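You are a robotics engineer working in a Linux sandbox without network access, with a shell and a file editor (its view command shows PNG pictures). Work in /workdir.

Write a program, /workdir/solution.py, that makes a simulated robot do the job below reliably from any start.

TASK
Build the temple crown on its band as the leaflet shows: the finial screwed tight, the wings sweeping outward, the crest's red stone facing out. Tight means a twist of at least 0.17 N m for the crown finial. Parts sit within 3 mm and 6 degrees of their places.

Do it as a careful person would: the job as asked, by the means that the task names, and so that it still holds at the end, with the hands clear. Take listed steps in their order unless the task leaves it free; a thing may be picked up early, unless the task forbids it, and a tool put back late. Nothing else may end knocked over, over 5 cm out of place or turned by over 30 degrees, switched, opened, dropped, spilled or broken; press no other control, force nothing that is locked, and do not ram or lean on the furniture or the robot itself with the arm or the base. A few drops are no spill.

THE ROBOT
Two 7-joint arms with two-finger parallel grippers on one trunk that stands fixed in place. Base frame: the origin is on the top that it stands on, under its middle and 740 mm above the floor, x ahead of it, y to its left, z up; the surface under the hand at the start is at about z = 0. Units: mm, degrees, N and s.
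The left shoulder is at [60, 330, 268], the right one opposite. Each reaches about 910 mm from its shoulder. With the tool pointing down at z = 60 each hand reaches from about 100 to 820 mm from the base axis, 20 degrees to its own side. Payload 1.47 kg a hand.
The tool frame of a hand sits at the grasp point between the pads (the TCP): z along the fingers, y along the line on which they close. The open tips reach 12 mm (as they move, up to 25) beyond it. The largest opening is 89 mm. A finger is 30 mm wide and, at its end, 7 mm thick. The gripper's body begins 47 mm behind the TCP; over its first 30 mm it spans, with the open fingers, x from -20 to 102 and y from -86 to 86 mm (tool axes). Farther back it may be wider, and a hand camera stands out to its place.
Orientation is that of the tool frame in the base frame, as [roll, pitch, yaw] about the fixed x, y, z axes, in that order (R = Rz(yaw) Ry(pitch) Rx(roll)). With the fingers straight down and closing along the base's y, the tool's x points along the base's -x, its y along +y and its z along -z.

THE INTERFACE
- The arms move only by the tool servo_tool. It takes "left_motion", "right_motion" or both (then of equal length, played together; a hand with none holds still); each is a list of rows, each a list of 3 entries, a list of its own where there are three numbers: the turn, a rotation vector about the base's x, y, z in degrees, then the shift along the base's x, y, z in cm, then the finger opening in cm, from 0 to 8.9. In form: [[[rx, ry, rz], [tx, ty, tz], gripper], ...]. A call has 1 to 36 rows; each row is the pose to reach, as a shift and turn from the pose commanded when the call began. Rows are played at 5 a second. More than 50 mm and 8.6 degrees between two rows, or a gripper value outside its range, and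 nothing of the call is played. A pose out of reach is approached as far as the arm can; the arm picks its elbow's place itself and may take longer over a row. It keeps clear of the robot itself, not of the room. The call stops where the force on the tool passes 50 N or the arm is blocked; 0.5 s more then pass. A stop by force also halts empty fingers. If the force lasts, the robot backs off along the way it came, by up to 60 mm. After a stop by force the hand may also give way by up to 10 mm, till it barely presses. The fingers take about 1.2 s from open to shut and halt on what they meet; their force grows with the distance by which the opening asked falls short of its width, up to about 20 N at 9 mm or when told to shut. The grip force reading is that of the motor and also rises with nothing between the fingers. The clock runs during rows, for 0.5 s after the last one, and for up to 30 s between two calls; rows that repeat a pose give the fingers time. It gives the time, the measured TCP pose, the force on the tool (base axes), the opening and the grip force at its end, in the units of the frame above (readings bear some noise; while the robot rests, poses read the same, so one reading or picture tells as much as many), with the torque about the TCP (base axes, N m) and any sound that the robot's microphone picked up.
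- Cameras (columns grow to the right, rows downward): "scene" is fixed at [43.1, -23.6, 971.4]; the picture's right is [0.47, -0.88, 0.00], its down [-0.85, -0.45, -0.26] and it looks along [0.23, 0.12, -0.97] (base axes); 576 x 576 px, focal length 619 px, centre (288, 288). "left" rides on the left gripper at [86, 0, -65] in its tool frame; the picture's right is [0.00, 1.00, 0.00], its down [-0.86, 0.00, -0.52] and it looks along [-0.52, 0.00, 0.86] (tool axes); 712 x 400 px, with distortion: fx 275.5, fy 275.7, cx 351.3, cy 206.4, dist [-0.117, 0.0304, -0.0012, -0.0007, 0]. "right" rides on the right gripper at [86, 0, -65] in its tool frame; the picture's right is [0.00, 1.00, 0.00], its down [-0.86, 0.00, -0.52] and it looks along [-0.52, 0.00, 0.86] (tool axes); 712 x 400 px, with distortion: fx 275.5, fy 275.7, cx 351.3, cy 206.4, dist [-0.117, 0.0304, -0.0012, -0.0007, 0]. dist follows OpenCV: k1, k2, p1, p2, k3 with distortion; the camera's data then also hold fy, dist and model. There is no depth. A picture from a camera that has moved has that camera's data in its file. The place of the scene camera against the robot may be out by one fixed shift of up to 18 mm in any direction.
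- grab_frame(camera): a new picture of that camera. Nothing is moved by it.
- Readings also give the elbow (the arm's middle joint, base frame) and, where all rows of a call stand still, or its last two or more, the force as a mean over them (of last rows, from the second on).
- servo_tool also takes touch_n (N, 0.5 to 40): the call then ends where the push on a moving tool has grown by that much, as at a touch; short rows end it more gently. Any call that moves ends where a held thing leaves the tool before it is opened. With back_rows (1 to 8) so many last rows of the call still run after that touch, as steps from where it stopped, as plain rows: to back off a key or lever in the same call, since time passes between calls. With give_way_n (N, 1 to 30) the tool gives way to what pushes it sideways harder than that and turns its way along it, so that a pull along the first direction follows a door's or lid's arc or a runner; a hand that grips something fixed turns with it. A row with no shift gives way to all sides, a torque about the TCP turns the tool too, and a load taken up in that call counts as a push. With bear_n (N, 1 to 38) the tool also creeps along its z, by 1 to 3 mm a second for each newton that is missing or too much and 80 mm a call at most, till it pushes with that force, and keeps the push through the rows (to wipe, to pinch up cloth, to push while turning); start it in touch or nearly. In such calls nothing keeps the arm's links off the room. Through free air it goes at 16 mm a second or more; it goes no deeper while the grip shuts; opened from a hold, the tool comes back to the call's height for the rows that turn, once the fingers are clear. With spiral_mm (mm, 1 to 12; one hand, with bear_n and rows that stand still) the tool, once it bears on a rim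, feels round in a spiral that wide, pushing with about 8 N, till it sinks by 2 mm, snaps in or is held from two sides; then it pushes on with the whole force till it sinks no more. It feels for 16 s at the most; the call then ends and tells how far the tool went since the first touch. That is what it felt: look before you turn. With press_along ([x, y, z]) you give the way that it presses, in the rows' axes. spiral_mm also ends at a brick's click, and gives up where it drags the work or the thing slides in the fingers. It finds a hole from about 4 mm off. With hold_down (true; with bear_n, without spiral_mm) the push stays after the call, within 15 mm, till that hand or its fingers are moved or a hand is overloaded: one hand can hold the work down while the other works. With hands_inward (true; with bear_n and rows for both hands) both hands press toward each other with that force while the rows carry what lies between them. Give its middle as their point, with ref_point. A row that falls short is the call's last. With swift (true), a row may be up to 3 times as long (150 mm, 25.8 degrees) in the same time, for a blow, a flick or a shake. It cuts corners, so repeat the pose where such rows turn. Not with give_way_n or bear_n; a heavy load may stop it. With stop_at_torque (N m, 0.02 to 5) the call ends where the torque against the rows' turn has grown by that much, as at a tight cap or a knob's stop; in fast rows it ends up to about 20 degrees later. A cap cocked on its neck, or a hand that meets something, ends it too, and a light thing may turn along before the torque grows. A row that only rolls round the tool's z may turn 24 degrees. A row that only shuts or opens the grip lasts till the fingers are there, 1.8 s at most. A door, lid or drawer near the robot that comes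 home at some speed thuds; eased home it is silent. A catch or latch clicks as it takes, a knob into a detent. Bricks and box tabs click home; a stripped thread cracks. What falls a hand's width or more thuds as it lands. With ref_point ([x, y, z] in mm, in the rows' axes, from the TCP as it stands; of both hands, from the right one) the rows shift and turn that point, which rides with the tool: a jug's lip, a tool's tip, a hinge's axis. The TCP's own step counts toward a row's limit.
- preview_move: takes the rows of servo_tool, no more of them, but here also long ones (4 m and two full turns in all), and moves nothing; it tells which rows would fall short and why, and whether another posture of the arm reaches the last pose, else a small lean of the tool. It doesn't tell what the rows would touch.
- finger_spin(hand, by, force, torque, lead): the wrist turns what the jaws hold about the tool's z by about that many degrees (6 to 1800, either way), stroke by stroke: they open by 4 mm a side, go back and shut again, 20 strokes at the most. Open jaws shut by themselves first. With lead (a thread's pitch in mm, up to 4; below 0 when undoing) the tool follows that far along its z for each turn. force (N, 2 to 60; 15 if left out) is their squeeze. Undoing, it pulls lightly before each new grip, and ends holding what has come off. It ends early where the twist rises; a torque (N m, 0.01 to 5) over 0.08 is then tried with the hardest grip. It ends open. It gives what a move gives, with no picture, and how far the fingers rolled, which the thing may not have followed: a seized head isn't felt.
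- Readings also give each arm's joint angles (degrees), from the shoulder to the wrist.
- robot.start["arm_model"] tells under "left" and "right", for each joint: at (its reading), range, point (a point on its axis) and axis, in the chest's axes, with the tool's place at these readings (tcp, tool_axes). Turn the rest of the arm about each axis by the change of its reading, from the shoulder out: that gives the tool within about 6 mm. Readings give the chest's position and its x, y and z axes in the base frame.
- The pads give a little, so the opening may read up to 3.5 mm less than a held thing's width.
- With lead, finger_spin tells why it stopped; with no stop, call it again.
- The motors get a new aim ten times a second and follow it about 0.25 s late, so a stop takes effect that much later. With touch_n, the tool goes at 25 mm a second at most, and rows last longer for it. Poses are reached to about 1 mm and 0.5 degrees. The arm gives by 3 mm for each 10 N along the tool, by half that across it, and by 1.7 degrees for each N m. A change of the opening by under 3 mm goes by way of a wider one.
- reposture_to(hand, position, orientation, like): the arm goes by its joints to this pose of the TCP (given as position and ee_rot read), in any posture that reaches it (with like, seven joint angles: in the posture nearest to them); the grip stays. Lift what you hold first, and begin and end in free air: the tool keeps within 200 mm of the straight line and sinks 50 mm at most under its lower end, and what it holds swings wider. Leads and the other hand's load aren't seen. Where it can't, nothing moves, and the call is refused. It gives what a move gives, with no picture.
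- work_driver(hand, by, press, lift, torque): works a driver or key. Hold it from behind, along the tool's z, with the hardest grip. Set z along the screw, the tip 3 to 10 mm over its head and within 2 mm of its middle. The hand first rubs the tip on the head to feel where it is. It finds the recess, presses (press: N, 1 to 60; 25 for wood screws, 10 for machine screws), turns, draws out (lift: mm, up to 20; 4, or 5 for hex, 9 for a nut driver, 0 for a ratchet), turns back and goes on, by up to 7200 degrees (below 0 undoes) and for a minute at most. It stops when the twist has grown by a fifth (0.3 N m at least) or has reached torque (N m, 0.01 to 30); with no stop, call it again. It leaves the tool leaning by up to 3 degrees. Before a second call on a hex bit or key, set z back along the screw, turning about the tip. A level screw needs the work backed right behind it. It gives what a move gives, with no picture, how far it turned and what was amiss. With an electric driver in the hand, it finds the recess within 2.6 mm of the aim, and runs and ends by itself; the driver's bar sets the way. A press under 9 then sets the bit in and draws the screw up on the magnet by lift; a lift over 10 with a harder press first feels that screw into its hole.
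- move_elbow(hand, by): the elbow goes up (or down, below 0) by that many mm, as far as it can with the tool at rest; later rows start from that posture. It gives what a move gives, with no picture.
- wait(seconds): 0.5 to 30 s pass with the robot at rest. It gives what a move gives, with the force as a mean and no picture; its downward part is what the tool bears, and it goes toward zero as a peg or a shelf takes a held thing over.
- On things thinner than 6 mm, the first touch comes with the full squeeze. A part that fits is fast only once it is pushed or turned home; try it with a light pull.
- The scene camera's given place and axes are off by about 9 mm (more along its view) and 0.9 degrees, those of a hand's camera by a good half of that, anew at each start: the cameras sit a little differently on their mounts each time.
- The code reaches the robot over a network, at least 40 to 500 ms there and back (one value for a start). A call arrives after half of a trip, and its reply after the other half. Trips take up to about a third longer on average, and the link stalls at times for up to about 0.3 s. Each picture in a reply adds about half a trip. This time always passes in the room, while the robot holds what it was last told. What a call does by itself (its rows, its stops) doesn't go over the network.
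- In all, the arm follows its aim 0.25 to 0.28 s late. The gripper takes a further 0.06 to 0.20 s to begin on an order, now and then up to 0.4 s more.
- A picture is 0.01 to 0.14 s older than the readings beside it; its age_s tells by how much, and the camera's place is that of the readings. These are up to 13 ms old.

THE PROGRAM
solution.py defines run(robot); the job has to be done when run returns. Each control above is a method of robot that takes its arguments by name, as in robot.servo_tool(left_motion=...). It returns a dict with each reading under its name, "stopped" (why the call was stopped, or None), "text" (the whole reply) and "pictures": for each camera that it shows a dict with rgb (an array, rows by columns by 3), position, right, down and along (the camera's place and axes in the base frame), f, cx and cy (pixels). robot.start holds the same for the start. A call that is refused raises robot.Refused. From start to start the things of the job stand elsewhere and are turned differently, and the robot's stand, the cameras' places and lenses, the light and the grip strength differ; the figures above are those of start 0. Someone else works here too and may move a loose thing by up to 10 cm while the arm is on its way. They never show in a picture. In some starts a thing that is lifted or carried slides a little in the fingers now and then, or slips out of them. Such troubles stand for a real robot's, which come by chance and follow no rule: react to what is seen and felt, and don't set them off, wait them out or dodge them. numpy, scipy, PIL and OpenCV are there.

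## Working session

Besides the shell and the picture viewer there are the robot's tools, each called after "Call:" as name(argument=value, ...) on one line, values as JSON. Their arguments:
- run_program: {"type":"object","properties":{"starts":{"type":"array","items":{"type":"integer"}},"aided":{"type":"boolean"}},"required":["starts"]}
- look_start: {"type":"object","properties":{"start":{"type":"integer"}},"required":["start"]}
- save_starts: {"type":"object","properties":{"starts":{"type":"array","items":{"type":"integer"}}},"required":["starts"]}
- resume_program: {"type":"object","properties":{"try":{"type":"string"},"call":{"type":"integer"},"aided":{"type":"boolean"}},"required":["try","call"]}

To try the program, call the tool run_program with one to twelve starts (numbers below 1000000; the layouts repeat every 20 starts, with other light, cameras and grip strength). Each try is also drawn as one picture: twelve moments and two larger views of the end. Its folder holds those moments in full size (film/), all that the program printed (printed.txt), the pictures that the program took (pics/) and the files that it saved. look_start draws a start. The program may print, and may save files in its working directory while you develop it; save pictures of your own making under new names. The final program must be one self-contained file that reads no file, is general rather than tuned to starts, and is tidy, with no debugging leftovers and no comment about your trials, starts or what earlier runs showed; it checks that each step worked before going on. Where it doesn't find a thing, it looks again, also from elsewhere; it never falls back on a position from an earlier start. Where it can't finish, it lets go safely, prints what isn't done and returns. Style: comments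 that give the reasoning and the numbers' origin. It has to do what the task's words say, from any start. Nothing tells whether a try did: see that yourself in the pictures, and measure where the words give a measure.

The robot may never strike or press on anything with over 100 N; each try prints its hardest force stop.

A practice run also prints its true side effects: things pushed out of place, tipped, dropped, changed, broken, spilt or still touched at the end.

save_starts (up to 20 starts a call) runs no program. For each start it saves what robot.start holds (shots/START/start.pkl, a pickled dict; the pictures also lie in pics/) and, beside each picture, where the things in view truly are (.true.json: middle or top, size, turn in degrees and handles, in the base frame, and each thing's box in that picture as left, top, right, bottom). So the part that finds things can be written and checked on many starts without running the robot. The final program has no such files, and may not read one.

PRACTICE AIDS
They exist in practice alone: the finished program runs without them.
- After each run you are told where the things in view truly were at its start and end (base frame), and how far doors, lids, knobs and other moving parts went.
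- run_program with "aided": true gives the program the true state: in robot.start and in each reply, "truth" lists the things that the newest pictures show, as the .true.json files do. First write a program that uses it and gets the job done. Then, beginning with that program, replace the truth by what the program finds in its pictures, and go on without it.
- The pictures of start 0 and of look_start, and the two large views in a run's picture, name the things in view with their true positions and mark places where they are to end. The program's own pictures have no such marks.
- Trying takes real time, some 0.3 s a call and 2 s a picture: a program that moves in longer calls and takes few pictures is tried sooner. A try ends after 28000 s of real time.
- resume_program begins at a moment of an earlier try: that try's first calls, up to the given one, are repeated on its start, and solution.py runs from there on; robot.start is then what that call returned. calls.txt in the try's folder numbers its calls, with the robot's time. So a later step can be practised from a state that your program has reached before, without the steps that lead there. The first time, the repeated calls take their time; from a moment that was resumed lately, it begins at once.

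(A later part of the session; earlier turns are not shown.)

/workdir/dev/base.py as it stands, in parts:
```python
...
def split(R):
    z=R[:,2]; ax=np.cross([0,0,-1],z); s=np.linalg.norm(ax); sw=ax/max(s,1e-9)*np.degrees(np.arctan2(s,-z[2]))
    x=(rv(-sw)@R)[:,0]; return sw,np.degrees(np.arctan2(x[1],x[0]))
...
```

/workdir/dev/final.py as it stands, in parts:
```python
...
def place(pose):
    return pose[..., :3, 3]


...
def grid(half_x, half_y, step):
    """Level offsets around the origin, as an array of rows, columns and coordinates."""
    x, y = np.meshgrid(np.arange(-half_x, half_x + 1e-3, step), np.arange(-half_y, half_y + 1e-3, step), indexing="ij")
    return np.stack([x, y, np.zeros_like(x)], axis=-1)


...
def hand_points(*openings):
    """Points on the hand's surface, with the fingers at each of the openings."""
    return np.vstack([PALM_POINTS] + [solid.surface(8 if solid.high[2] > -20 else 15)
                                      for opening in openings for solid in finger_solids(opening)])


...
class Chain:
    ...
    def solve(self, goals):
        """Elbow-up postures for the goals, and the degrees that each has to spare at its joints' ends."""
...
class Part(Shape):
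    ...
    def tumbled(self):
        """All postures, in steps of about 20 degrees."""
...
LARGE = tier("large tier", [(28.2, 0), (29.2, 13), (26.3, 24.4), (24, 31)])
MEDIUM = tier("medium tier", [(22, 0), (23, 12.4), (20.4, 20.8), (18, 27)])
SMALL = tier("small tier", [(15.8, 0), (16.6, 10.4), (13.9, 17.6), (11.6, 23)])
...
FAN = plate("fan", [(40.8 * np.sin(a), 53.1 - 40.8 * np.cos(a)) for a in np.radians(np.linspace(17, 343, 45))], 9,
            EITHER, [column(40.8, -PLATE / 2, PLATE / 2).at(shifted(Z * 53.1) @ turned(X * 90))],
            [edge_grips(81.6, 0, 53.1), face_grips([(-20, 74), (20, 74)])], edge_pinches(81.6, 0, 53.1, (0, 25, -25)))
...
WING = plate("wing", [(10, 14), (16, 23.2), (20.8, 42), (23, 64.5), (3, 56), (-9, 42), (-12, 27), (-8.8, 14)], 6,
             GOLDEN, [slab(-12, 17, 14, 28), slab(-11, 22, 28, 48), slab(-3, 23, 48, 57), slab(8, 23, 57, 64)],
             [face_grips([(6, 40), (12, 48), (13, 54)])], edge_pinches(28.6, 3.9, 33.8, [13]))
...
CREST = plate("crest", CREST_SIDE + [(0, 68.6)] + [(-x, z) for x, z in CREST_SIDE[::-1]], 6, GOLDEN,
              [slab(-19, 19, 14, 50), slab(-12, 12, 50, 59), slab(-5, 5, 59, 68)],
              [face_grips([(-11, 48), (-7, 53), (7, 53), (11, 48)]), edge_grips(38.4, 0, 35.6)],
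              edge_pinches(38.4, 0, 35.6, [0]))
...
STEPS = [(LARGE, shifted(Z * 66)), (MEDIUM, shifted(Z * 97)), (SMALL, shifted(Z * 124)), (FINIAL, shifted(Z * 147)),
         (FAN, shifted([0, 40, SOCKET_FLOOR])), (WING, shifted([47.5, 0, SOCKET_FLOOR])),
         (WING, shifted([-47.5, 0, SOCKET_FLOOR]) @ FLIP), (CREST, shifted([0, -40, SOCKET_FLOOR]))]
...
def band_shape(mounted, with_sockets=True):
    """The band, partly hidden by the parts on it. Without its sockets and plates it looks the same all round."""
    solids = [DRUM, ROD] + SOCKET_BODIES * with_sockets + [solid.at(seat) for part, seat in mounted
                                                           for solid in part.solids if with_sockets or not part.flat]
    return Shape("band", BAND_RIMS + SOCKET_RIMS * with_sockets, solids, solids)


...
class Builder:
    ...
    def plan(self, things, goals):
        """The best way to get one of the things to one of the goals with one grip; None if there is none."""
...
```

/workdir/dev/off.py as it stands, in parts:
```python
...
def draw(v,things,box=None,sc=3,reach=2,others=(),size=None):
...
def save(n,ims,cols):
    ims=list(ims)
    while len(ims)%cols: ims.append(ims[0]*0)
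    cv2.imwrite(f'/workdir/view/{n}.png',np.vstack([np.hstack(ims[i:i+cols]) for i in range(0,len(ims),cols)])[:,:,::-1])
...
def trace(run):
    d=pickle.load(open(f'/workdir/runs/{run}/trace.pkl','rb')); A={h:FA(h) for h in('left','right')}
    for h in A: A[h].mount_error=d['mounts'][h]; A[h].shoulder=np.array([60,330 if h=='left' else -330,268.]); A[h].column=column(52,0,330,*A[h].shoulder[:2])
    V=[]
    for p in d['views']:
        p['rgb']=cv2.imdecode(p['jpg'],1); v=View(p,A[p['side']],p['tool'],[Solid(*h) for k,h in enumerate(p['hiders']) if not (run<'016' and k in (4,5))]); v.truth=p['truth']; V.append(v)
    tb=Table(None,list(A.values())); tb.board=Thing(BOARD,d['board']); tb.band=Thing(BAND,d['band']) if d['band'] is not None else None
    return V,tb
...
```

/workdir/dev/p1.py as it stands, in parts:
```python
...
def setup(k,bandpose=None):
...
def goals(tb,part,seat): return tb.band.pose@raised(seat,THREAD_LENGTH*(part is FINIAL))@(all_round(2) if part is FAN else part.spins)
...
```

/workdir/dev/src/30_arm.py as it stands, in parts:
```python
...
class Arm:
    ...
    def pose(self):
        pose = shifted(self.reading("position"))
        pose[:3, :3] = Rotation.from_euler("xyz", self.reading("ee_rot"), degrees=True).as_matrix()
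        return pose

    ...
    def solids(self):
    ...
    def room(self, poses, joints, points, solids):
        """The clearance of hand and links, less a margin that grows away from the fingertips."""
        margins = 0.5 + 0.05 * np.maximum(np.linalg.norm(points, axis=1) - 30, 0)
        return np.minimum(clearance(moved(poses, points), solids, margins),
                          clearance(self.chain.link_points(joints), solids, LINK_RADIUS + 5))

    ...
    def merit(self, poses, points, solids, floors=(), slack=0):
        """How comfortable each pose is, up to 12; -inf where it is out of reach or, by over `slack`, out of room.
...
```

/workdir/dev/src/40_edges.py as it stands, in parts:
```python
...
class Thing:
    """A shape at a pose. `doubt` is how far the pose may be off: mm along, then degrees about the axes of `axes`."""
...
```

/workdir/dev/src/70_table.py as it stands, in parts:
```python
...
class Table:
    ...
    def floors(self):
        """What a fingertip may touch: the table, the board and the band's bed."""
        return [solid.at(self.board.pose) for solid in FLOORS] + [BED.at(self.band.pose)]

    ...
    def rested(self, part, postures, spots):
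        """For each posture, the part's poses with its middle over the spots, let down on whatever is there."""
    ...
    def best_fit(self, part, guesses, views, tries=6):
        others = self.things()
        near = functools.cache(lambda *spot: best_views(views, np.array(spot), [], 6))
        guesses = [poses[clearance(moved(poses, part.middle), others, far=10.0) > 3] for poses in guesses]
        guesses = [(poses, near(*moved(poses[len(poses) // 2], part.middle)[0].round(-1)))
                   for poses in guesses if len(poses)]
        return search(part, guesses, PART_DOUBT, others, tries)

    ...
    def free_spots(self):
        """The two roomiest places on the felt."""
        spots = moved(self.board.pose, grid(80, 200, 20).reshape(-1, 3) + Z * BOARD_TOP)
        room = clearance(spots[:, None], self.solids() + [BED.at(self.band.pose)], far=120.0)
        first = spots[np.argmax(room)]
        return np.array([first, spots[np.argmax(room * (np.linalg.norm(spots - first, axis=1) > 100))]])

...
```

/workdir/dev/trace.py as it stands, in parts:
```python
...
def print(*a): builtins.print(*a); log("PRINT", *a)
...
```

```bash
cd /workdir && W=200 dev/lg 023_start7 | grep -v 'PRINT\|find_parts\|at seat None\|touch_n\|route 2\|no view' | awk '/FORCED DROP crest/{f=1} f' | head -14; echo;  W=200 dev/lg 023_start16 | grep -v 'PRINT\|find_parts\|at seat None\|route 2\|no view\|in show' | awk '/FORCED DROP fan/{f=1} f' | head -64
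```

```text
1101  1858  322 FORCED DROP crest 1 [ 294.4 -106.7  286.6]
1102  1859  322     servo_tool right {} [ 293.8 -107.7  286.6] w 11.9 F [0.5, 0.8, 0.2] | heard: thud
1103  1860  322 TROUBLE in step forced drop of crest
1159  1948  335   changed spots [array([ 126.5, -339.3,   22. ]), array([ 374.9, -229.6,   22. ]), array([ 215.1, -258.7,   22. ]), array([122.3, 310.7,  22. ])]
1178  1972  381   tumbled [164, 165, 166, 167] crest [ 373.8 -226.8   22.4] tilt 87 yaw 64 sup 0.78 | err [0.8 0.2 0.4] true tilt 86 yaw -116.0
1181  2007  382 PLAN none crest
1181  2007  400 PLAN none crest
1181  2007  428 PLAN none crest
1181  2007  428 TROUBLE in detour no hand can get the crest to its place
1234  2121  442   changed spots [array([122.3, 319.2,  22. ]), array([ 129. , -333.7,   22. ])]
1253  2146  488   tumbled [179, 180, 181, 182] crest [ 373.3 -226.5   22.2] tilt 87 yaw 64 sup 0.78 | err [0.3 0.5 0.2] true tilt 86 yaw -116.0
1256  2181  490 PLAN none crest
1256  2181  509 PLAN none crest
1256  2181  537 PLAN none crest

640  1326  346 FORCED DROP fan 1 [ 339.7 -134.6  276.6]
641  1327  346     servo_tool right {} [ 339.8 -135.2  276.7] w 88.6 F [0.3, 0.2, 0.2] | heard: thud
642  1329  346 TROUBLE in step forced drop of fan
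697  1433  361   changed spots [array([ 368.9, -218. ,   22. ]), array([138.5, 294.1,  22. ]), array([ 141.1, -331.2,   22. ])]
716  1462  419   tumbled [108, 109, 110, 111] fan [ 365.3 -191.9   26.3] tilt 76 yaw 39 sup 0.56 | err [ 8.3 -1.9  0.3] true tilt 77 yaw -46.0
719  1496  421 PLAN fan right 16.9 w82 grip [ -0.  -15.1  48.9] z [0.0, 0.94, -0.34] x [0.0, 0.34, 0.94] tool [ 363.6 -195.8   40.9] heading 127 [ 18.  -6.   3. 169. -13.   2. -93.]
723  1504  421   hover fan [ 365.2 -191.2   26.3] tilt 75 yaw 41 sup 0.51 | err [ 8.2 -1.2  0.3] true tilt 77 yaw -46.0
734  1522  421 TROUBLE in pick the fingers did not close properly on the fan
789  1623  435   changed spots [array([ 391.9, -170.1,   22. ]), array([ 326.9, -202.2,   22. ]), array([ 139.6, -329.4,   22. ]), array([146. , 289.7,  22. ])]
808  1653  487   tumbled [124, 125, 126, 127] fan [ 366.8 -193.6   27.5] tilt 90 yaw -119 sup 0.30 | err [13.8 -1.6  1.5] true tilt 77 yaw -46.0
828  1714  539   tumbled [128, 129, 130, 131] fan [ 351.4 -189.5   26.6] tilt 86 yaw 98 sup 0.58 | err [-1.6  2.5  0.6] true tilt 77 yaw -46.0
831  1749  541 PLAN none fan
831  1749  546 PLAN none fan
831  1749  581 PLAN none fan
831  1749  581 TROUBLE in detour no hand can get the fan to its place
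884  1878  597   changed spots [array([143.3, 288.4,  22. ]), array([ 139.2, -332. ,   22. ])]
895  1895  646   tumbled [143, 144] fan [163.7 308.9  43.7] tilt 160 yaw -87 sup 0.33 | err [-189.3  500.9   17.7] true tilt 77 yaw -46.0
906  1942  696   tumbled [145, 146] fan [ 138.9 -339.1   42.2] tilt 35 yaw -99 sup 0.36 | err [-214.1 -147.1   16.2] true tilt 77 yaw -46.0
925  2000  752   tumbled [147, 148, 149, 150] fan [ 351.3 -187.1   27. ] tilt 92 yaw -103 sup 0.55 | err [-1.7  4.9  1. ] true tilt 77 yaw -46.0
928  2036  752 PLAN none fan
928  2036  758 PLAN none fan
928  2036  788 PLAN none fan
928  2036  788 TROUBLE in detour no hand can get the fan to its place
982  2164  800   changed spots [array([ 139.5, -329.7,   22. ]), array([146.6, 289.2,  22. ])]
993  2180  845   tumbled [162, 163] fan [ 137.2 -343.7   40.6] tilt 137 yaw 86 sup 0.37 | err [-215.8 -151.7   14.6] true tilt 77 yaw -46.0
1004  2228  889   tumbled [164, 165] fan [134.7 295.5  41.4] tilt 30 yaw -114 sup 0.34 | err [-218.3  487.5   15.4] true tilt 77 yaw -46.0
1023  2286  942   tumbled [166, 167, 168, 169] fan [ 354.7 -183.1   28.8] tilt 107 yaw -157 sup 0.65 | err [1.7 8.9 2.8] true tilt 77 yaw -46.0
1026  2322  943 PLAN fan right 18.4 w82 grip [  0.  -16.4  49.9] z [-0.0, 0.87, -0.5] x [0.0, -0.5, -0.87] tool [ 355.4 -191.    43.4] heading 124 [  -2.    9.    2.  149.   59.   56. -167.]
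1030  2329  944   hover fan [ 355.  -183.2   28.8] tilt 107 yaw -155 sup 0.72 | err [2.  8.8 2.8] true tilt 77 yaw -46.0
1046  2350  944   picked w 83.1 19.5 view 170
1055  2370  945   held views [171, 172] w 83.1 kept sup 0.39 foot moved [-4.7  0.7  5. ] turn [-0.4 -6.8 -0.4] fan [329.5 -60.1 278.5] tilt 7 yaw 0 sup 0.54 | err [-5.5  0.9 -8.5] true tilt 108 yaw -1
1070  2393  945     servo_tool right {'touch_n': 7} [326.2 -79.4  97.5] w 83.1 F [0.6, 0.1, 1.4] | stopped in row 3 (right hand): the force on the tool changed by as much as was asked; the commanded p
1070  2393  945   inserted off [ 1.3  0.1 -0.3] F [0.6 0.1 1.4] [ 55.  -4.  12. 157. -81.  52. -35.]
1087  2419  946   at seat ('fan [343.  -82.4  93.4] tilt 0 yaw 83 sup 0.71 | err [ 1.   5.6 -8.6] true tilt 110 yaw 81.0', 'off', array([ 0. , -0.4, -0.5]))
1090  2425  949 PLAN wing right 20.1 w4 grip [15.4 -0.  51.1] z [-0.64, 0.0, -0.77] x [-0.77, 0.0, 0.64] tool [ 274.6 -315.4   64.9] heading 92 [ -26.  -15.   -2.  167.   42.   57. -152.]
1094  2435  950   hover wing [ 275.1 -305.3   45.9] tilt 1 yaw -89 sup 0.93 | err [ 0.1 -0.3 -0.1] true tilt 0 yaw -90.0
1107  2454  950   picked w 3.6 17.0 view 177
1109  2458  950 FORCED DROP wing 1 [ 291.4 -194.4  285.1]
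1110  2459  950     servo_tool right {} [ 291.8 -194.3  285.1] w 12.3 F [0.3, -0.1, 0.9] | heard: thud
1111  2460  950 TROUBLE in step forced drop of wing
1165  2556  960   changed spots [array([ 285.1, -311.7,   22. ]), array([ 283., -225.,   22.]), array([145. , 288.5,  22. ]), array([ 139. , -329.3,   22. ])]
1184  2585  998   tumbled [189, 190, 191, 192] wing [ 274.  -310.7   46.1] tilt 16 yaw -88 sup 0.17 | err [-12.  -83.7  25.1] true tilt 82 yaw -65.0
1204  2647 1039   tumbled [193, 194, 195, 196] wing [ 286.3 -226.9   20.6] tilt 82 yaw -65 sup 0.77 | err [ 0.3  0.1 -0.4] true tilt 82 yaw -65.0
1207  2682 1041 PLAN wing right 19.2 w4 grip [ 6.  -0.  68.6] z [0.0, 0.0, -1.0] x [-1.0, 0.0, 0.0] tool [ 274.5 -205.9   81.9] heading 88 [ 30. -30.  -0. 172.   1.  39. -59.]
1211  2690 1041   hover wing [ 274.6 -204.8   45.3] tilt 1 yaw -94 sup 0.72 | err [-0.4  0.2 -0.7] true tilt 0 yaw -93.0
1228  2712 1041   picked w 3.6 17.9 view 197
1237  2730 1042     servo_tool right {'touch_n': 4} [239.4  50.2  80.6] w 3.6 F [-0.3, -0.4, 1.3] | stopped in row 13 (right hand): the force on the tool changed by as much as was asked; the commanded
1296  2847 1063   changed spots [array([227.1,  15.9,  22. ]), array([ 146.6, -334.6,   22. ]), array([ 286.6, -202.7,   22. ]), array([147.3, 291.4,  22. ])]
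1315  2875 1105   tumbled [209, 210, 211, 212] wing [225.1  16.5  26.2] tilt 77 yaw -109 sup 0.60 | err [0.1 0.5 1.2] true tilt 74 yaw -115.0
1315  2875 1149   tumbled [209, 210, 211, 212] wing [223.4  19.5  30.3] tilt 60 yaw -133 sup 0.34 | err [-1.6  3.5  5.3] true tilt 74 yaw -115.0
1328  2928 1185   tumbled [213, 214] wing [ 172.5 -322.7   28.1] tilt 90 yaw 178 sup 0.57 | err [-113.5  -95.7    7.1] true tilt 82 yaw -65.0
1329  2928 1186 PLAN none wing
1329  2928 1194 PLAN wing right 18.7 w4 grip [-7.3 -0.  49.1] z [0.5, 0.0, -0.87] x [-0.87, 0.0, -0.5] tool [218.5   4.3  42.5] heading 66 [ 68.  28.  -0. 172.   4. -68.  -0.]
1333  2974 1194   hover wing [225.   16.4  26.2] tilt 77 yaw -108 sup 0.92 | err [0.  0.4 1.2] true tilt 74 yaw -115.0
1351  2997 1194   picked w 3.6 17.4 view 215
1359  3014 1194   held views [216] w 3.6 kept sup 0.59 foot moved [-1.8 -0.2  1.6] turn [ 0.2 -2.8 -0.1] wing [336.7 -59.9 265.8] tilt 3 yaw 0 sup 0.80 | err [-0.3  0.1 -0.2] true tilt 3 yaw 0.0
1364  3025 1195     servo_tool right {'touch_n': 7} [ 274.4 -192.6   63.3] w 3.6 F [0.6, 0.1, 1.8] | stopped in row 3 (right hand): the force on the tool changed by as much as was asked; the commanded
1364  3025 1195   inserted off [-0.4 -0.6 -0.1] F [0.6 0.1 1.8] [ 45.  -7.   2. 155. -23.  54. -26.]
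1366  3028 1195 TROUBLE in step the wing had to be put down for a new grip
1423  3144 1216   changed spots [array([227.4,  16.4,  22. ]), array([ 285.6, -202.8,   22. ]), array([ 143.5, -333.5,   22. ])]
1442  3172 1255   tumbled [228, 229, 230, 231] wing [202.1  32.4  36.3] tilt 137 yaw 161 sup 0.04 | err [-72.9 238.4  -9.7] true tilt 0 yaw -90.0
1463  3238 1301   tumbled [232, 233, 234, 235] wing [ 286.2 -226.8   20.8] tilt 83 yaw -64 sup 0.75 | err [ 0.2  0.2 -0.2] true tilt 82 yaw -65.0
1466  3273 1303 PLAN wing right 19.7 w4 grip [15.4  0.  51.1] z [-0.64, -0.0, -0.77] x [0.77, 0.0, -0.64] tool [ 274.6 -215.7   64.4] heading -90 [  3. -21.  -4. 174.  60.  47.  39.]
1470  3282 1303   hover wing [ 274.  -205.8   45.5] tilt 1 yaw -90 sup 0.85 | err [-1.   0.2 -0.5] true tilt 0 yaw -90.0
```

```bash
cd /workdir && cat > dev/fl.py <<'E'
exec(open('/workdir/dev/p1.py').read())
def fallen(run,ks,part,spot,mounted):
    V,tb0=trace(run); b=setup(int(run.split('start')[1])%20); tb=b.table
    tb.band=tb0.band; tb.board=tb0.board; tb.mounted=STEPS[:mounted]; tb.band.shape=band_shape(tb.mounted); tb.loose=[]
    near=[V[k] for k in ks]; spot=np.array([*spot,25.])
    t=tb.best_fit(part,tb.rested(part,part.tumbled(),grid(24,24,3)+spot),near,60)
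    return b,near,t
if __name__=='__main__' and sys.argv[0].endswith('fl.py'):
    ims=[]; out={}
    for run,ks,part,spot,m in [('023_start7',range(164,168),CREST,(375,-229),7),('023_start16',range(108,112),FAN,(368,-218),4),('023_start16',range(193,197),WING,(283,-225),5)]:
        b,near,t=fallen(run,ks,part,spot,m); print(t.middle,t.support,t.pose[:3,1]); out[part.name]=t.pose
        ims+=[draw(v,[t],(t.middle,65),size=380) for v in near]
    save('fl',ims,4); pickle.dump(out,open('/workdir/dev/fl.pkl','wb'))
E
time python3 dev/fl.py
```

```text
[ 373.24 -226.72   22.71] 0.7927508114270018 [0.26 0.38 0.89]
[ 365.13 -192.01   26.29] 0.5321777021877633 [-0.03 -0.35  0.94]
[ 274.89 -205.14   44.88] 0.6547938507387654 [ 1.   -0.05  0.02]
real	3m58.529s
user	2m11.028s
sys	1m39.425s
```

View /workdir/view/fl.png

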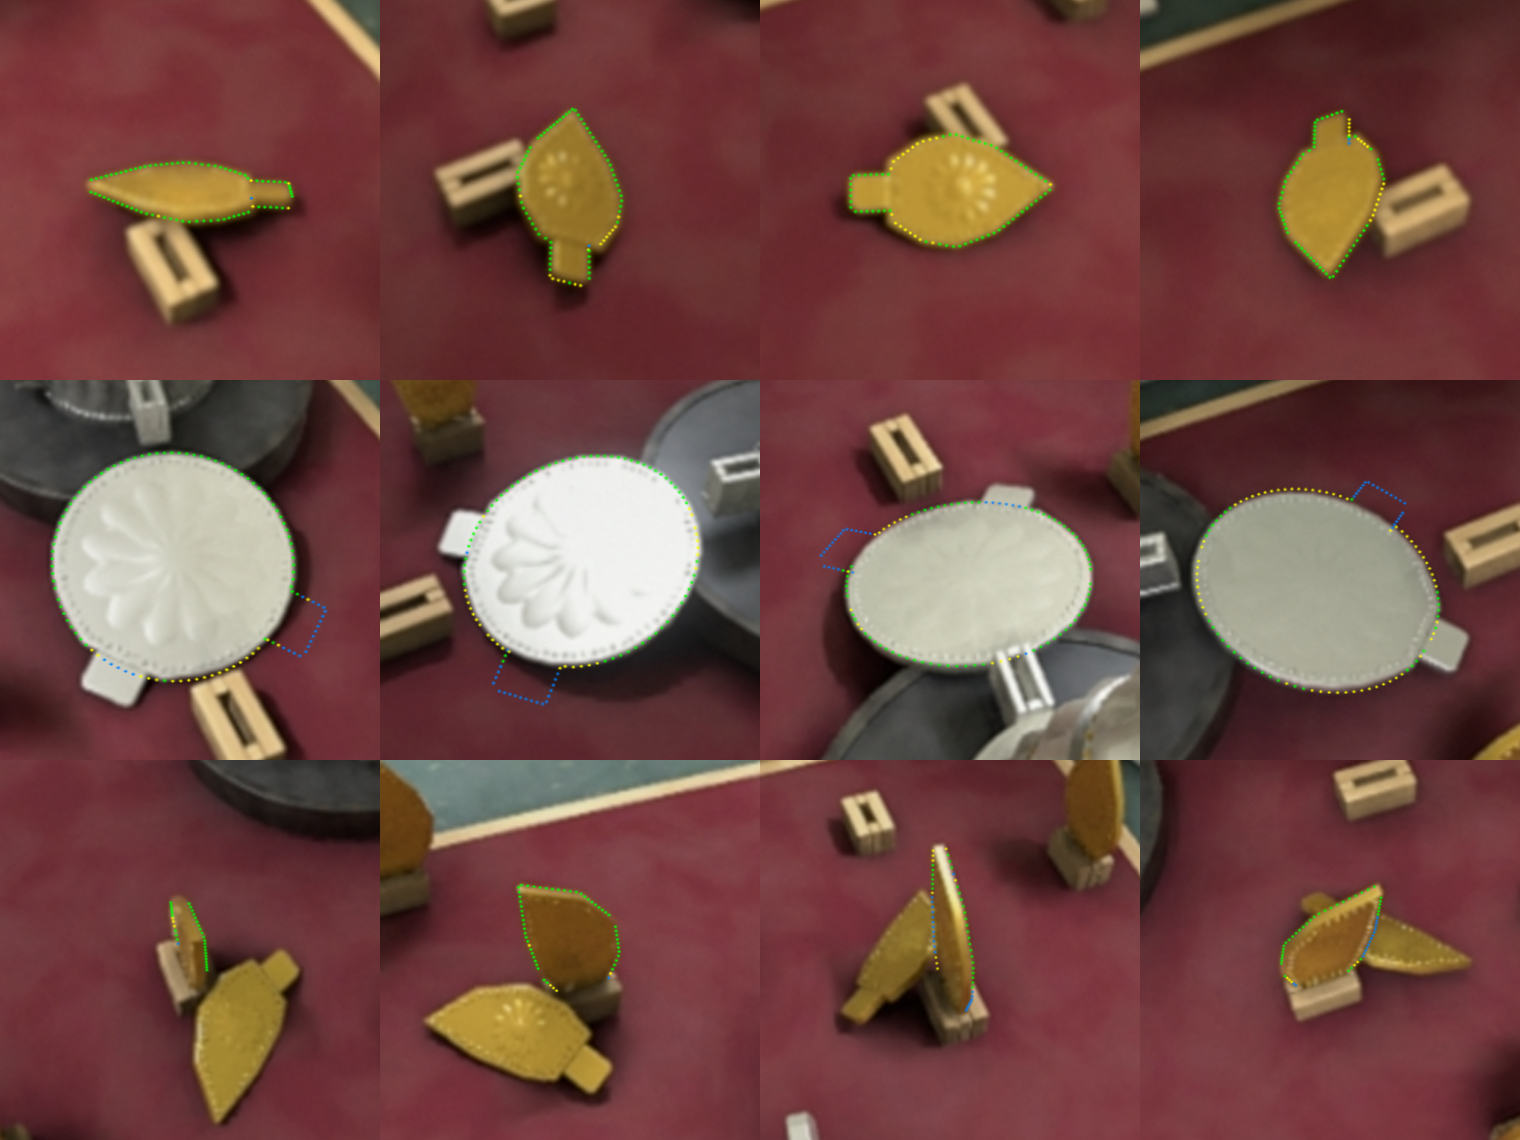

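```bash
cd /workdir && cat > dev/pr.py <<'E'
exec(open('/workdir/dev/fl.py').read())
import cProfile,pstats
cProfile.run("b,near,t=fallen('023_start7',range(164,168),CREST,(375,-229),7)",'/tmp/pr')
pstats.Stats('/tmp/pr').sort_stats('cumtime').print_stats(22)
E
python3 dev/pr.py | tail -28 | cut -c1-150 & cat > dev/u0.py <<'E'
exec(open('/workdir/dev/p1.py').read())
b=setup(0); tb=b.table
tb.loose=[t for t in tb.loose if t.shape not in (LARGE,MEDIUM)]; tb.mounted=STEPS[:2]; tb.band.shape=band_shape(tb.mounted)
t=[t for t in tb.loose if t.shape is SMALL][0]; print(t.pose); G=goals(tb,*STEPS[2])
for arm in b.arms:
    g=SMALL.grips[0]; picks=t.pose@SMALL.spins[None]@g.poses[:,None]; print('firm down',(picks[...,2,2]<-.4).sum())
    g=SMALL.pinches[0]; picks=t.pose@SMALL.spins[None]@g.poses[:,None]; ok=picks[...,2,2]<-.4
    m=np.full(ok.shape,-np.inf); m[ok]=arm.merit(picks[ok],hand_points(g.approach,g.width),tb.solids(without=t),tb.floors())
    print(arm.side,[(round(np.degrees(np.arctan2(g.poses[k,2,0],-g.poses[k,2,2]))),place(g.poses[k]).round().tolist(),int(np.isfinite(m[k]).sum())) for k in np.flatnonzero(np.isfinite(m).any(axis=1))])
for rests in tb.rests(SMALL): print([bool(b.plan([Thing(SMALL,r)],G)) for r in rests], place(rests[0]))
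E
python3 dev/u0.py; wait
```

```text
[[ -1.    0.   -0.  109. ]
 [  0.    1.    0.  -74. ]
 [  0.    0.   -1.   23.5]
 [  0.    0.    0.    1. ]]
firm down 0
left [(-165, [-5.0, 0.0, -12.0], 6), (-165, [-6.0, 0.0, -8.0], 4), (-165, [-1.0, 0.0, -11.0], 4), (-165, [-2.0, 0.0, -7.0], 4), (-165, [2.0, 0.0, -10.0], 4), (-165, [1.0, 0.0, -6.0], 4), (-165, [8.0, 0.0, -9.0], 5), (-165, [7.0, 0.0, -5.0], 5), (-165, [12.0, 0.0, -8.0], 5), (-165, [16.0, 0.0, -7.0], 6), (-150, [1.0, 0.0, -13.0], 6), (-150, [-1.0, 0.0, -9.0], 6), (-150, [4.0, 0.0, -11.0], 6), (-150, [2.0, 0.0, -7.0], 6), (-150, [8.0, 0.0, -9.0], 5), (-150, [13.0, 0.0, -6.0], 4), (-135, [7.0, 0.0, -12.0], 3), (-135, [4.0, 0.0, -9.0], 3), (-135, [10.0, 0.0, -9.0], 3), (-135, [7.0, 0.0, -6.0], 3), (-135, [12.0, 0.0, -6.0], 3), (-120, [12.0, 0.0, -9.0], 1), (-120, [9.0, 0.0, -7.0], 1), (-120, [14.0, 0.0, -6.0], 1), (150, [-13.0, 0.0, -6.0], 5), (150, [-8.0, 0.0, -9.0], 4), (150, [-4.0, 0.0, -11.0], 4), (150, [-2.0, 0.0, -7.0], 4), (150, [-1.0, 0.0, -13.0], 4), (150, [1.0, 0.0, -9.0], 4), (165, [-16.0, 0.0, -7.0], 4), (165, [-12.0, 0.0, -8.0], 4), (165, [-8.0, 0.0, -9.0], 4), (165, [-7.0, 0.0, -5.0], 4), (165, [-2.0, 0.0, -10.0], 4), (165, [-1.0, 0.0, -6.0], 3), (165, [1.0, 0.0, -11.0], 3), (165, [2.0, 0.0, -7.0], 4), (165, [5.0, 0.0, -12.0], 4), (165, [6.0, 0.0, -8.0], 4), (180, [-11.0, 0.0, -10.0], 4), (180, [-11.0, 0.0, -6.0], 4), (180, [-7.0, 0.0, -10.0], 4), (180, [-7.0, 0.0, -6.0], 4), (180, [-3.0, 0.0, -10.0], 4), (180, [-3.0, 0.0, -6.0], 4), (180, [3.0, 0.0, -10.0], 6), (180, [3.0, 0.0, -6.0], 6), (180, [7.0, 0.0, -10.0], 7), (180, [7.0, 0.0, -6.0], 6), (180, [11.0, 0.0, -10.0], 8), (180, [11.0, 0.0, -6.0], 8)]
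firm down 0
right [(-165, [-5.0, 0.0, -12.0], 6), (-165, [-6.0, 0.0, -8.0], 3), (-165, [-1.0, 0.0, -11.0], 4), (-165, [-2.0, 0.0, -7.0], 4), (-165, [2.0, 0.0, -10.0], 3), (-165, [1.0, 0.0, -6.0], 3), (-165, [8.0, 0.0, -9.0], 4), (-165, [7.0, 0.0, -5.0], 4), (-165, [12.0, 0.0, -8.0], 4), (-165, [16.0, 0.0, -7.0], 5), (-150, [1.0, 0.0, -13.0], 7), (-150, [-1.0, 0.0, -9.0], 7), (-150, [4.0, 0.0, -11.0], 7), (-150, [2.0, 0.0, -7.0], 7), (-150, [8.0, 0.0, -9.0], 7), (-150, [13.0, 0.0, -6.0], 5), (-135, [7.0, 0.0, -12.0], 4), (-135, [4.0, 0.0, -9.0], 5), (-135, [10.0, 0.0, -9.0], 4), (-135, [7.0, 0.0, -6.0], 4), (-135, [12.0, 0.0, -6.0], 4), (-120, [12.0, 0.0, -9.0], 1), (-120, [9.0, 0.0, -7.0], 1), (-120, [14.0, 0.0, -6.0], 1), (150, [-13.0, 0.0, -6.0], 5), (150, [-8.0, 0.0, -9.0], 4), (150, [-4.0, 0.0, -11.0], 4), (150, [-2.0, 0.0, -7.0], 4), (150, [-1.0, 0.0, -13.0], 4), (150, [1.0, 0.0, -9.0], 4), (165, [-16.0, 0.0, -7.0], 5), (165, [-12.0, 0.0, -8.0], 4), (165, [-8.0, 0.0, -9.0], 4), (165, [-7.0, 0.0, -5.0], 4), (165, [-2.0, 0.0, -10.0], 5), (165, [-1.0, 0.0, -6.0], 3), (165, [1.0, 0.0, -11.0], 4), (165, [2.0, 0.0, -7.0], 5), (165, [5.0, 0.0, -12.0], 5), (165, [6.0, 0.0, -8.0], 5), (180, [-11.0, 0.0, -10.0], 7), (180, [-11.0, 0.0, -6.0], 7), (180, [-7.0, 0.0, -10.0], 7), (180, [-7.0, 0.0, -6.0], 7), (180, [-3.0, 0.0, -10.0], 7), (180, [-3.0, 0.0, -6.0], 7), (180, [3.0, 0.0, -10.0], 9), (180, [3.0, 0.0, -6.0], 8), (180, [7.0, 0.0, -10.0], 9), (180, [7.0, 0.0, -6.0], 8), (180, [11.0, 0.0, -10.0], 10), (180, [11.0, 0.0, -6.0], 10)]
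[True, True] [240. 250.  12.]
[True, True, True, True, False, True, False, True, False, True, True, True, True, True, True, True] [228.5  250.    28.28]
   Ordered by: cumulative time
   List reduced from 347 to 22 due to restriction <22>

   ncalls  tottime  percall  cumtime  percall filename:lineno(function)
        1    0.000    0.000   94.727   94.727 {built-in method builtins.exec}
        1    0.025    0.025   94.727   94.727 <string>:1(<module>)
        1    0.011    0.011   94.702   94.702 <string>:2(fallen)
        1    0.101    0.101   50.495   50.495 /workdir/dev/src/70_table.py:185(best_fit)
        1    0.096    0.096   39.868   39.868 <string>:67(trace)
      289    0.006    0.000   35.567    0.123 /workdir/dev/src/40_edges.py:120(__init__)
      289   26.582    0.092   26.582    0.092 {GaussianBlur}
        1    0.077    0.077   23.928   23.928 /workdir/dev/src/60_search.py:30(search)
     5181    1.488    0.000   21.174    0.004 /workdir/dev/src/60_search.py:4(likeness)
     2120    1.423    0.001   21.082    0.010 /workdir/dev/src/10_geometry.py:148(clearance)
   333922   17.509    0.000   17.509    0.000 {method 'reduce' of 'numpy.ufunc' objects}
     6141    0.655    0.000   10.848    0.002 /workdir/dev/src/40_edges.py:166(expects)
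    61594    9.351    0.000    9.351    0.000 {method 'astype' of 'numpy.ndarray' objects}
    16063    0.042    0.000    6.335    0.000 {method 'max' of 'numpy.ndarray' objects}
     2502    0.013    0.000    6.202    0.002 {method 'min' of 'numpy.ndarray' objects}
    36293    5.843    0.000    6.043    0.000 /workdir/dev/src/10_geometry.py:57(moved)
    30725    3.934    0.000    5.792    0.000 /workdir/dev/src/40_edges.py:132(project)
     6141    1.368    0.000    5.389    0.001 /workdir/dev/src/40_edges.py:182(edge_strength)
    59372    3.283    0.000    4.966    0.000 /workdir/dev/src/10_geometry.py:112(distance)
     6161    0.546    0.000    4.219    0.001 /workdir/dev/src/40_edges.py:153(shows)
```

```bash
cd /workdir && sed -i '/^for arm in b.arms/,$d' dev/u0.py && cat >> dev/u0.py <<'E'
print(tb.free_spots())
for rests in tb.rests(SMALL):
    R=np.reshape([r@s for r in rests for s in SMALL.spins],(-1,4,4)); t0=time.time()
    p=b.plan([t],R); print(len(R),p and (p.score,p.arm.side,p.grip),time.time()-t0)
g=SMALL.pinches[0]
for k,P in enumerate(g.poses):
    tl=round(np.degrees(np.arctan2(P[2,0],-P[2,2])))
    if tl in(-135,-150,150):
        T=R@P; ok=(T[:,2,2]<-.2)&(abs(T[:,2,1])<.5); a=b.arms[0]; pts=hand_points(g.width); j,sp=a.chain.solve(T[ok])
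        print(tl,place(P),ok.sum(),'floor',a.room(T[ok],j,pts,tb.floors()).max().round(1),'room',a.room(T[ok],j,pts,tb.solids(without=t)).max().round(1),[np.isfinite(a.merit(T[ok],pts,tb.solids(without=t),tb.floors())).sum() for a in b.arms])
E
python3 dev/u0.py;  W=200 dev/lg 023_start0 | grep 'small\|PLAN' | sed -n '1,8p'; grep 'found small' runs/023_start0/log.txt | head -3
```

```text
[[ -1.    0.   -0.  109. ]
 [  0.    1.    0.  -74. ]
 [  0.    0.   -1.   23.5]
 [  0.    0.    0.    1. ]]
[[240. 250.  12.]
 [400. -50.  12.]]
48 None 0.4788672924041748
384 (np.float64(17.393079984585885), 'right', array([[ -0.87,  -0.  ,   0.5 , -12.83],
       [  0.  ,  -1.  ,  -0.  ,   0.  ],
       [  0.5 ,  -0.  ,   0.87,  -5.83],
       [  0.  ,   0.  ,   0.  ,   1.  ]])) 18.393392324447632
-150 [  0.71   0.   -12.83] 64 floor -42.8 room 60.0 [np.int64(0), np.int64(0)]
-150 [-1.29  0.   -9.37] 64 floor -44.8 room 60.0 [np.int64(0), np.int64(0)]
-150 [  4.17   0.   -10.83] 64 floor -39.3 room 60.0 [np.int64(0), np.int64(0)]
-150 [ 2.17  0.   -7.37] 64 floor -41.3 room 60.0 [np.int64(0), np.int64(0)]
-150 [ 7.64  0.   -8.83] 64 floor -35.8 room 60.0 [np.int64(0), np.int64(0)]
-150 [ 5.64  0.   -5.37] 64 floor -37.8 room 60.0 [np.int64(0), np.int64(0)]
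-150 [12.83  0.   -5.83] 64 floor -30.6 room 60.0 [np.int64(0), np.int64(0)]
-150 [10.83  0.   -2.37] 64 floor -32.6 room 60.0 [np.int64(0), np.int64(0)]
-150 [16.3   0.   -3.83] 64 floor -27.2 room 60.0 [np.int64(0), np.int64(0)]
-150 [14.3   0.   -0.37] 64 floor -29.2 room 60.0 [np.int64(0), np.int64(0)]
-150 [19.76  0.   -1.83] 64 floor -23.7 room 60.0 [np.int64(0), np.int64(0)]
-150 [17.76  0.    1.63] 64 floor -25.7 room 60.0 [np.int64(0), np.int64(0)]
-135 [  6.7    0.   -11.85] 64 floor -9.6 room 60.0 [np.int64(0), np.int64(0)]
-135 [ 3.87  0.   -9.03] 64 floor -12.4 room 60.0 [np.int64(0), np.int64(0)]
-135 [ 9.53  0.   -9.03] 64 floor -6.8 room 60.0 [np.int64(0), np.int64(0)]
-135 [ 6.7  0.  -6.2] 64 floor -9.6 room 60.0 [np.int64(0), np.int64(0)]
-135 [12.35  0.   -6.2 ] 64 floor -3.9 room 60.0 [np.int64(0), np.int64(0)]
-135 [ 9.53  0.   -3.37] 64 floor -6.8 room 60.0 [np.int64(0), np.int64(0)]
-135 [16.6   0.   -1.95] 64 floor 0.3 room 60.0 [np.int64(0), np.int64(0)]
-135 [13.77  0.    0.87] 64 floor -2.5 room 60.0 [np.int64(0), np.int64(0)]
-135 [19.43  0.    0.87] 64 floor 3.1 room 60.0 [np.int64(0), np.int64(0)]
-135 [16.6  0.   3.7] 64 floor 0.3 room 60.0 [np.int64(0), np.int64(0)]
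-135 [22.25  0.    3.7 ] 64 floor 6.0 room 60.0 [np.int64(0), np.int64(0)]
-135 [19.43  0.    6.53] 64 floor 3.1 room 60.0 [np.int64(0), np.int64(0)]
150 [-19.76   0.    -1.83] 64 floor 10.0 room 60.0 [np.int64(6), np.int64(5)]
150 [-17.76   0.     1.63] 64 floor 8.0 room 60.0 [np.int64(6), np.int64(6)]
150 [-16.3    0.    -3.83] 64 floor 6.5 room 60.0 [np.int64(6), np.int64(5)]
150 [-14.3    0.    -0.37] 64 floor 4.5 room 60.0 [np.int64(1), np.int64(1)]
150 [-12.83   0.    -5.83] 64 floor 3.0 room 60.0 [np.int64(1), np.int64(1)]
150 [-10.83   0.    -2.37] 64 floor 1.0 room 60.0 [np.int64(1), np.int64(1)]
150 [-7.64  0.   -8.83] 64 floor -2.2 room 60.0 [np.int64(0), np.int64(0)]
150 [-5.64  0.   -5.37] 64 floor -4.2 room 60.0 [np.int64(0), np.int64(0)]
150 [ -4.17   0.   -10.83] 64 floor -5.6 room 60.0 [np.int64(0), np.int64(0)]
150 [-2.17  0.   -7.37] 64 floor -7.6 room 60.0 [np.int64(0), np.int64(0)]
150 [ -0.71   0.   -12.83] 64 floor -9.1 room 60.0 [np.int64(0), np.int64(0)]
150 [ 1.29  0.   -9.37] 64 floor -11.1 room 60.0 [np.int64(0), np.int64(0)]
 90   186  104 PLAN large tier right 19.5 w58 grip [-3.   0.  28.3] z [0.64, -0.0, -0.77] x [0.77, 0.0, 0.64] tool [277.9 310.8  40.4] heading 133 [  54.   49.   10.   86.   47.   44. -107.]
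157   299  108 PLAN medium tier left 15.6 w46 grip [ 7.3  0.  28.9] z [-0.77, -0.0, -0.64] x [0.64, 0.0, -0.77] tool [146.3 201.7  37.7] heading -32 [ 61.  -5.   0. 161.  -4.  60.  27.]
219   404  111 PLAN none small tier
219   404  115 PLAN none small tier
219   404  252 PLAN none small tier
219   404  252 TROUBLE in detour no hand can get the small tier to its place
219   404  252 PRINT Trouble: no hand can get the small tier to its place
272   530  262 PLAN none small tier
 87   150  102   found small tier [108.1 -74.2  11.1] tilt 176 yaw 24 sup 0.70 | err [-0.9 -0.2 -0.9] true tilt 180 yaw -55.0
269   517  262   found small tier [108.2 -74.9  11.6] tilt 175 yaw 33 sup 0.64 | err [-0.8 -0.9 -0.4] true tilt 180 yaw -55.0
322   640  402   found small tier [108.2 -74.   11.5] tilt 176 yaw 6 sup 0.63 | err [-0.8 -0.  -0.5] true tilt 180 yaw -55.0
```

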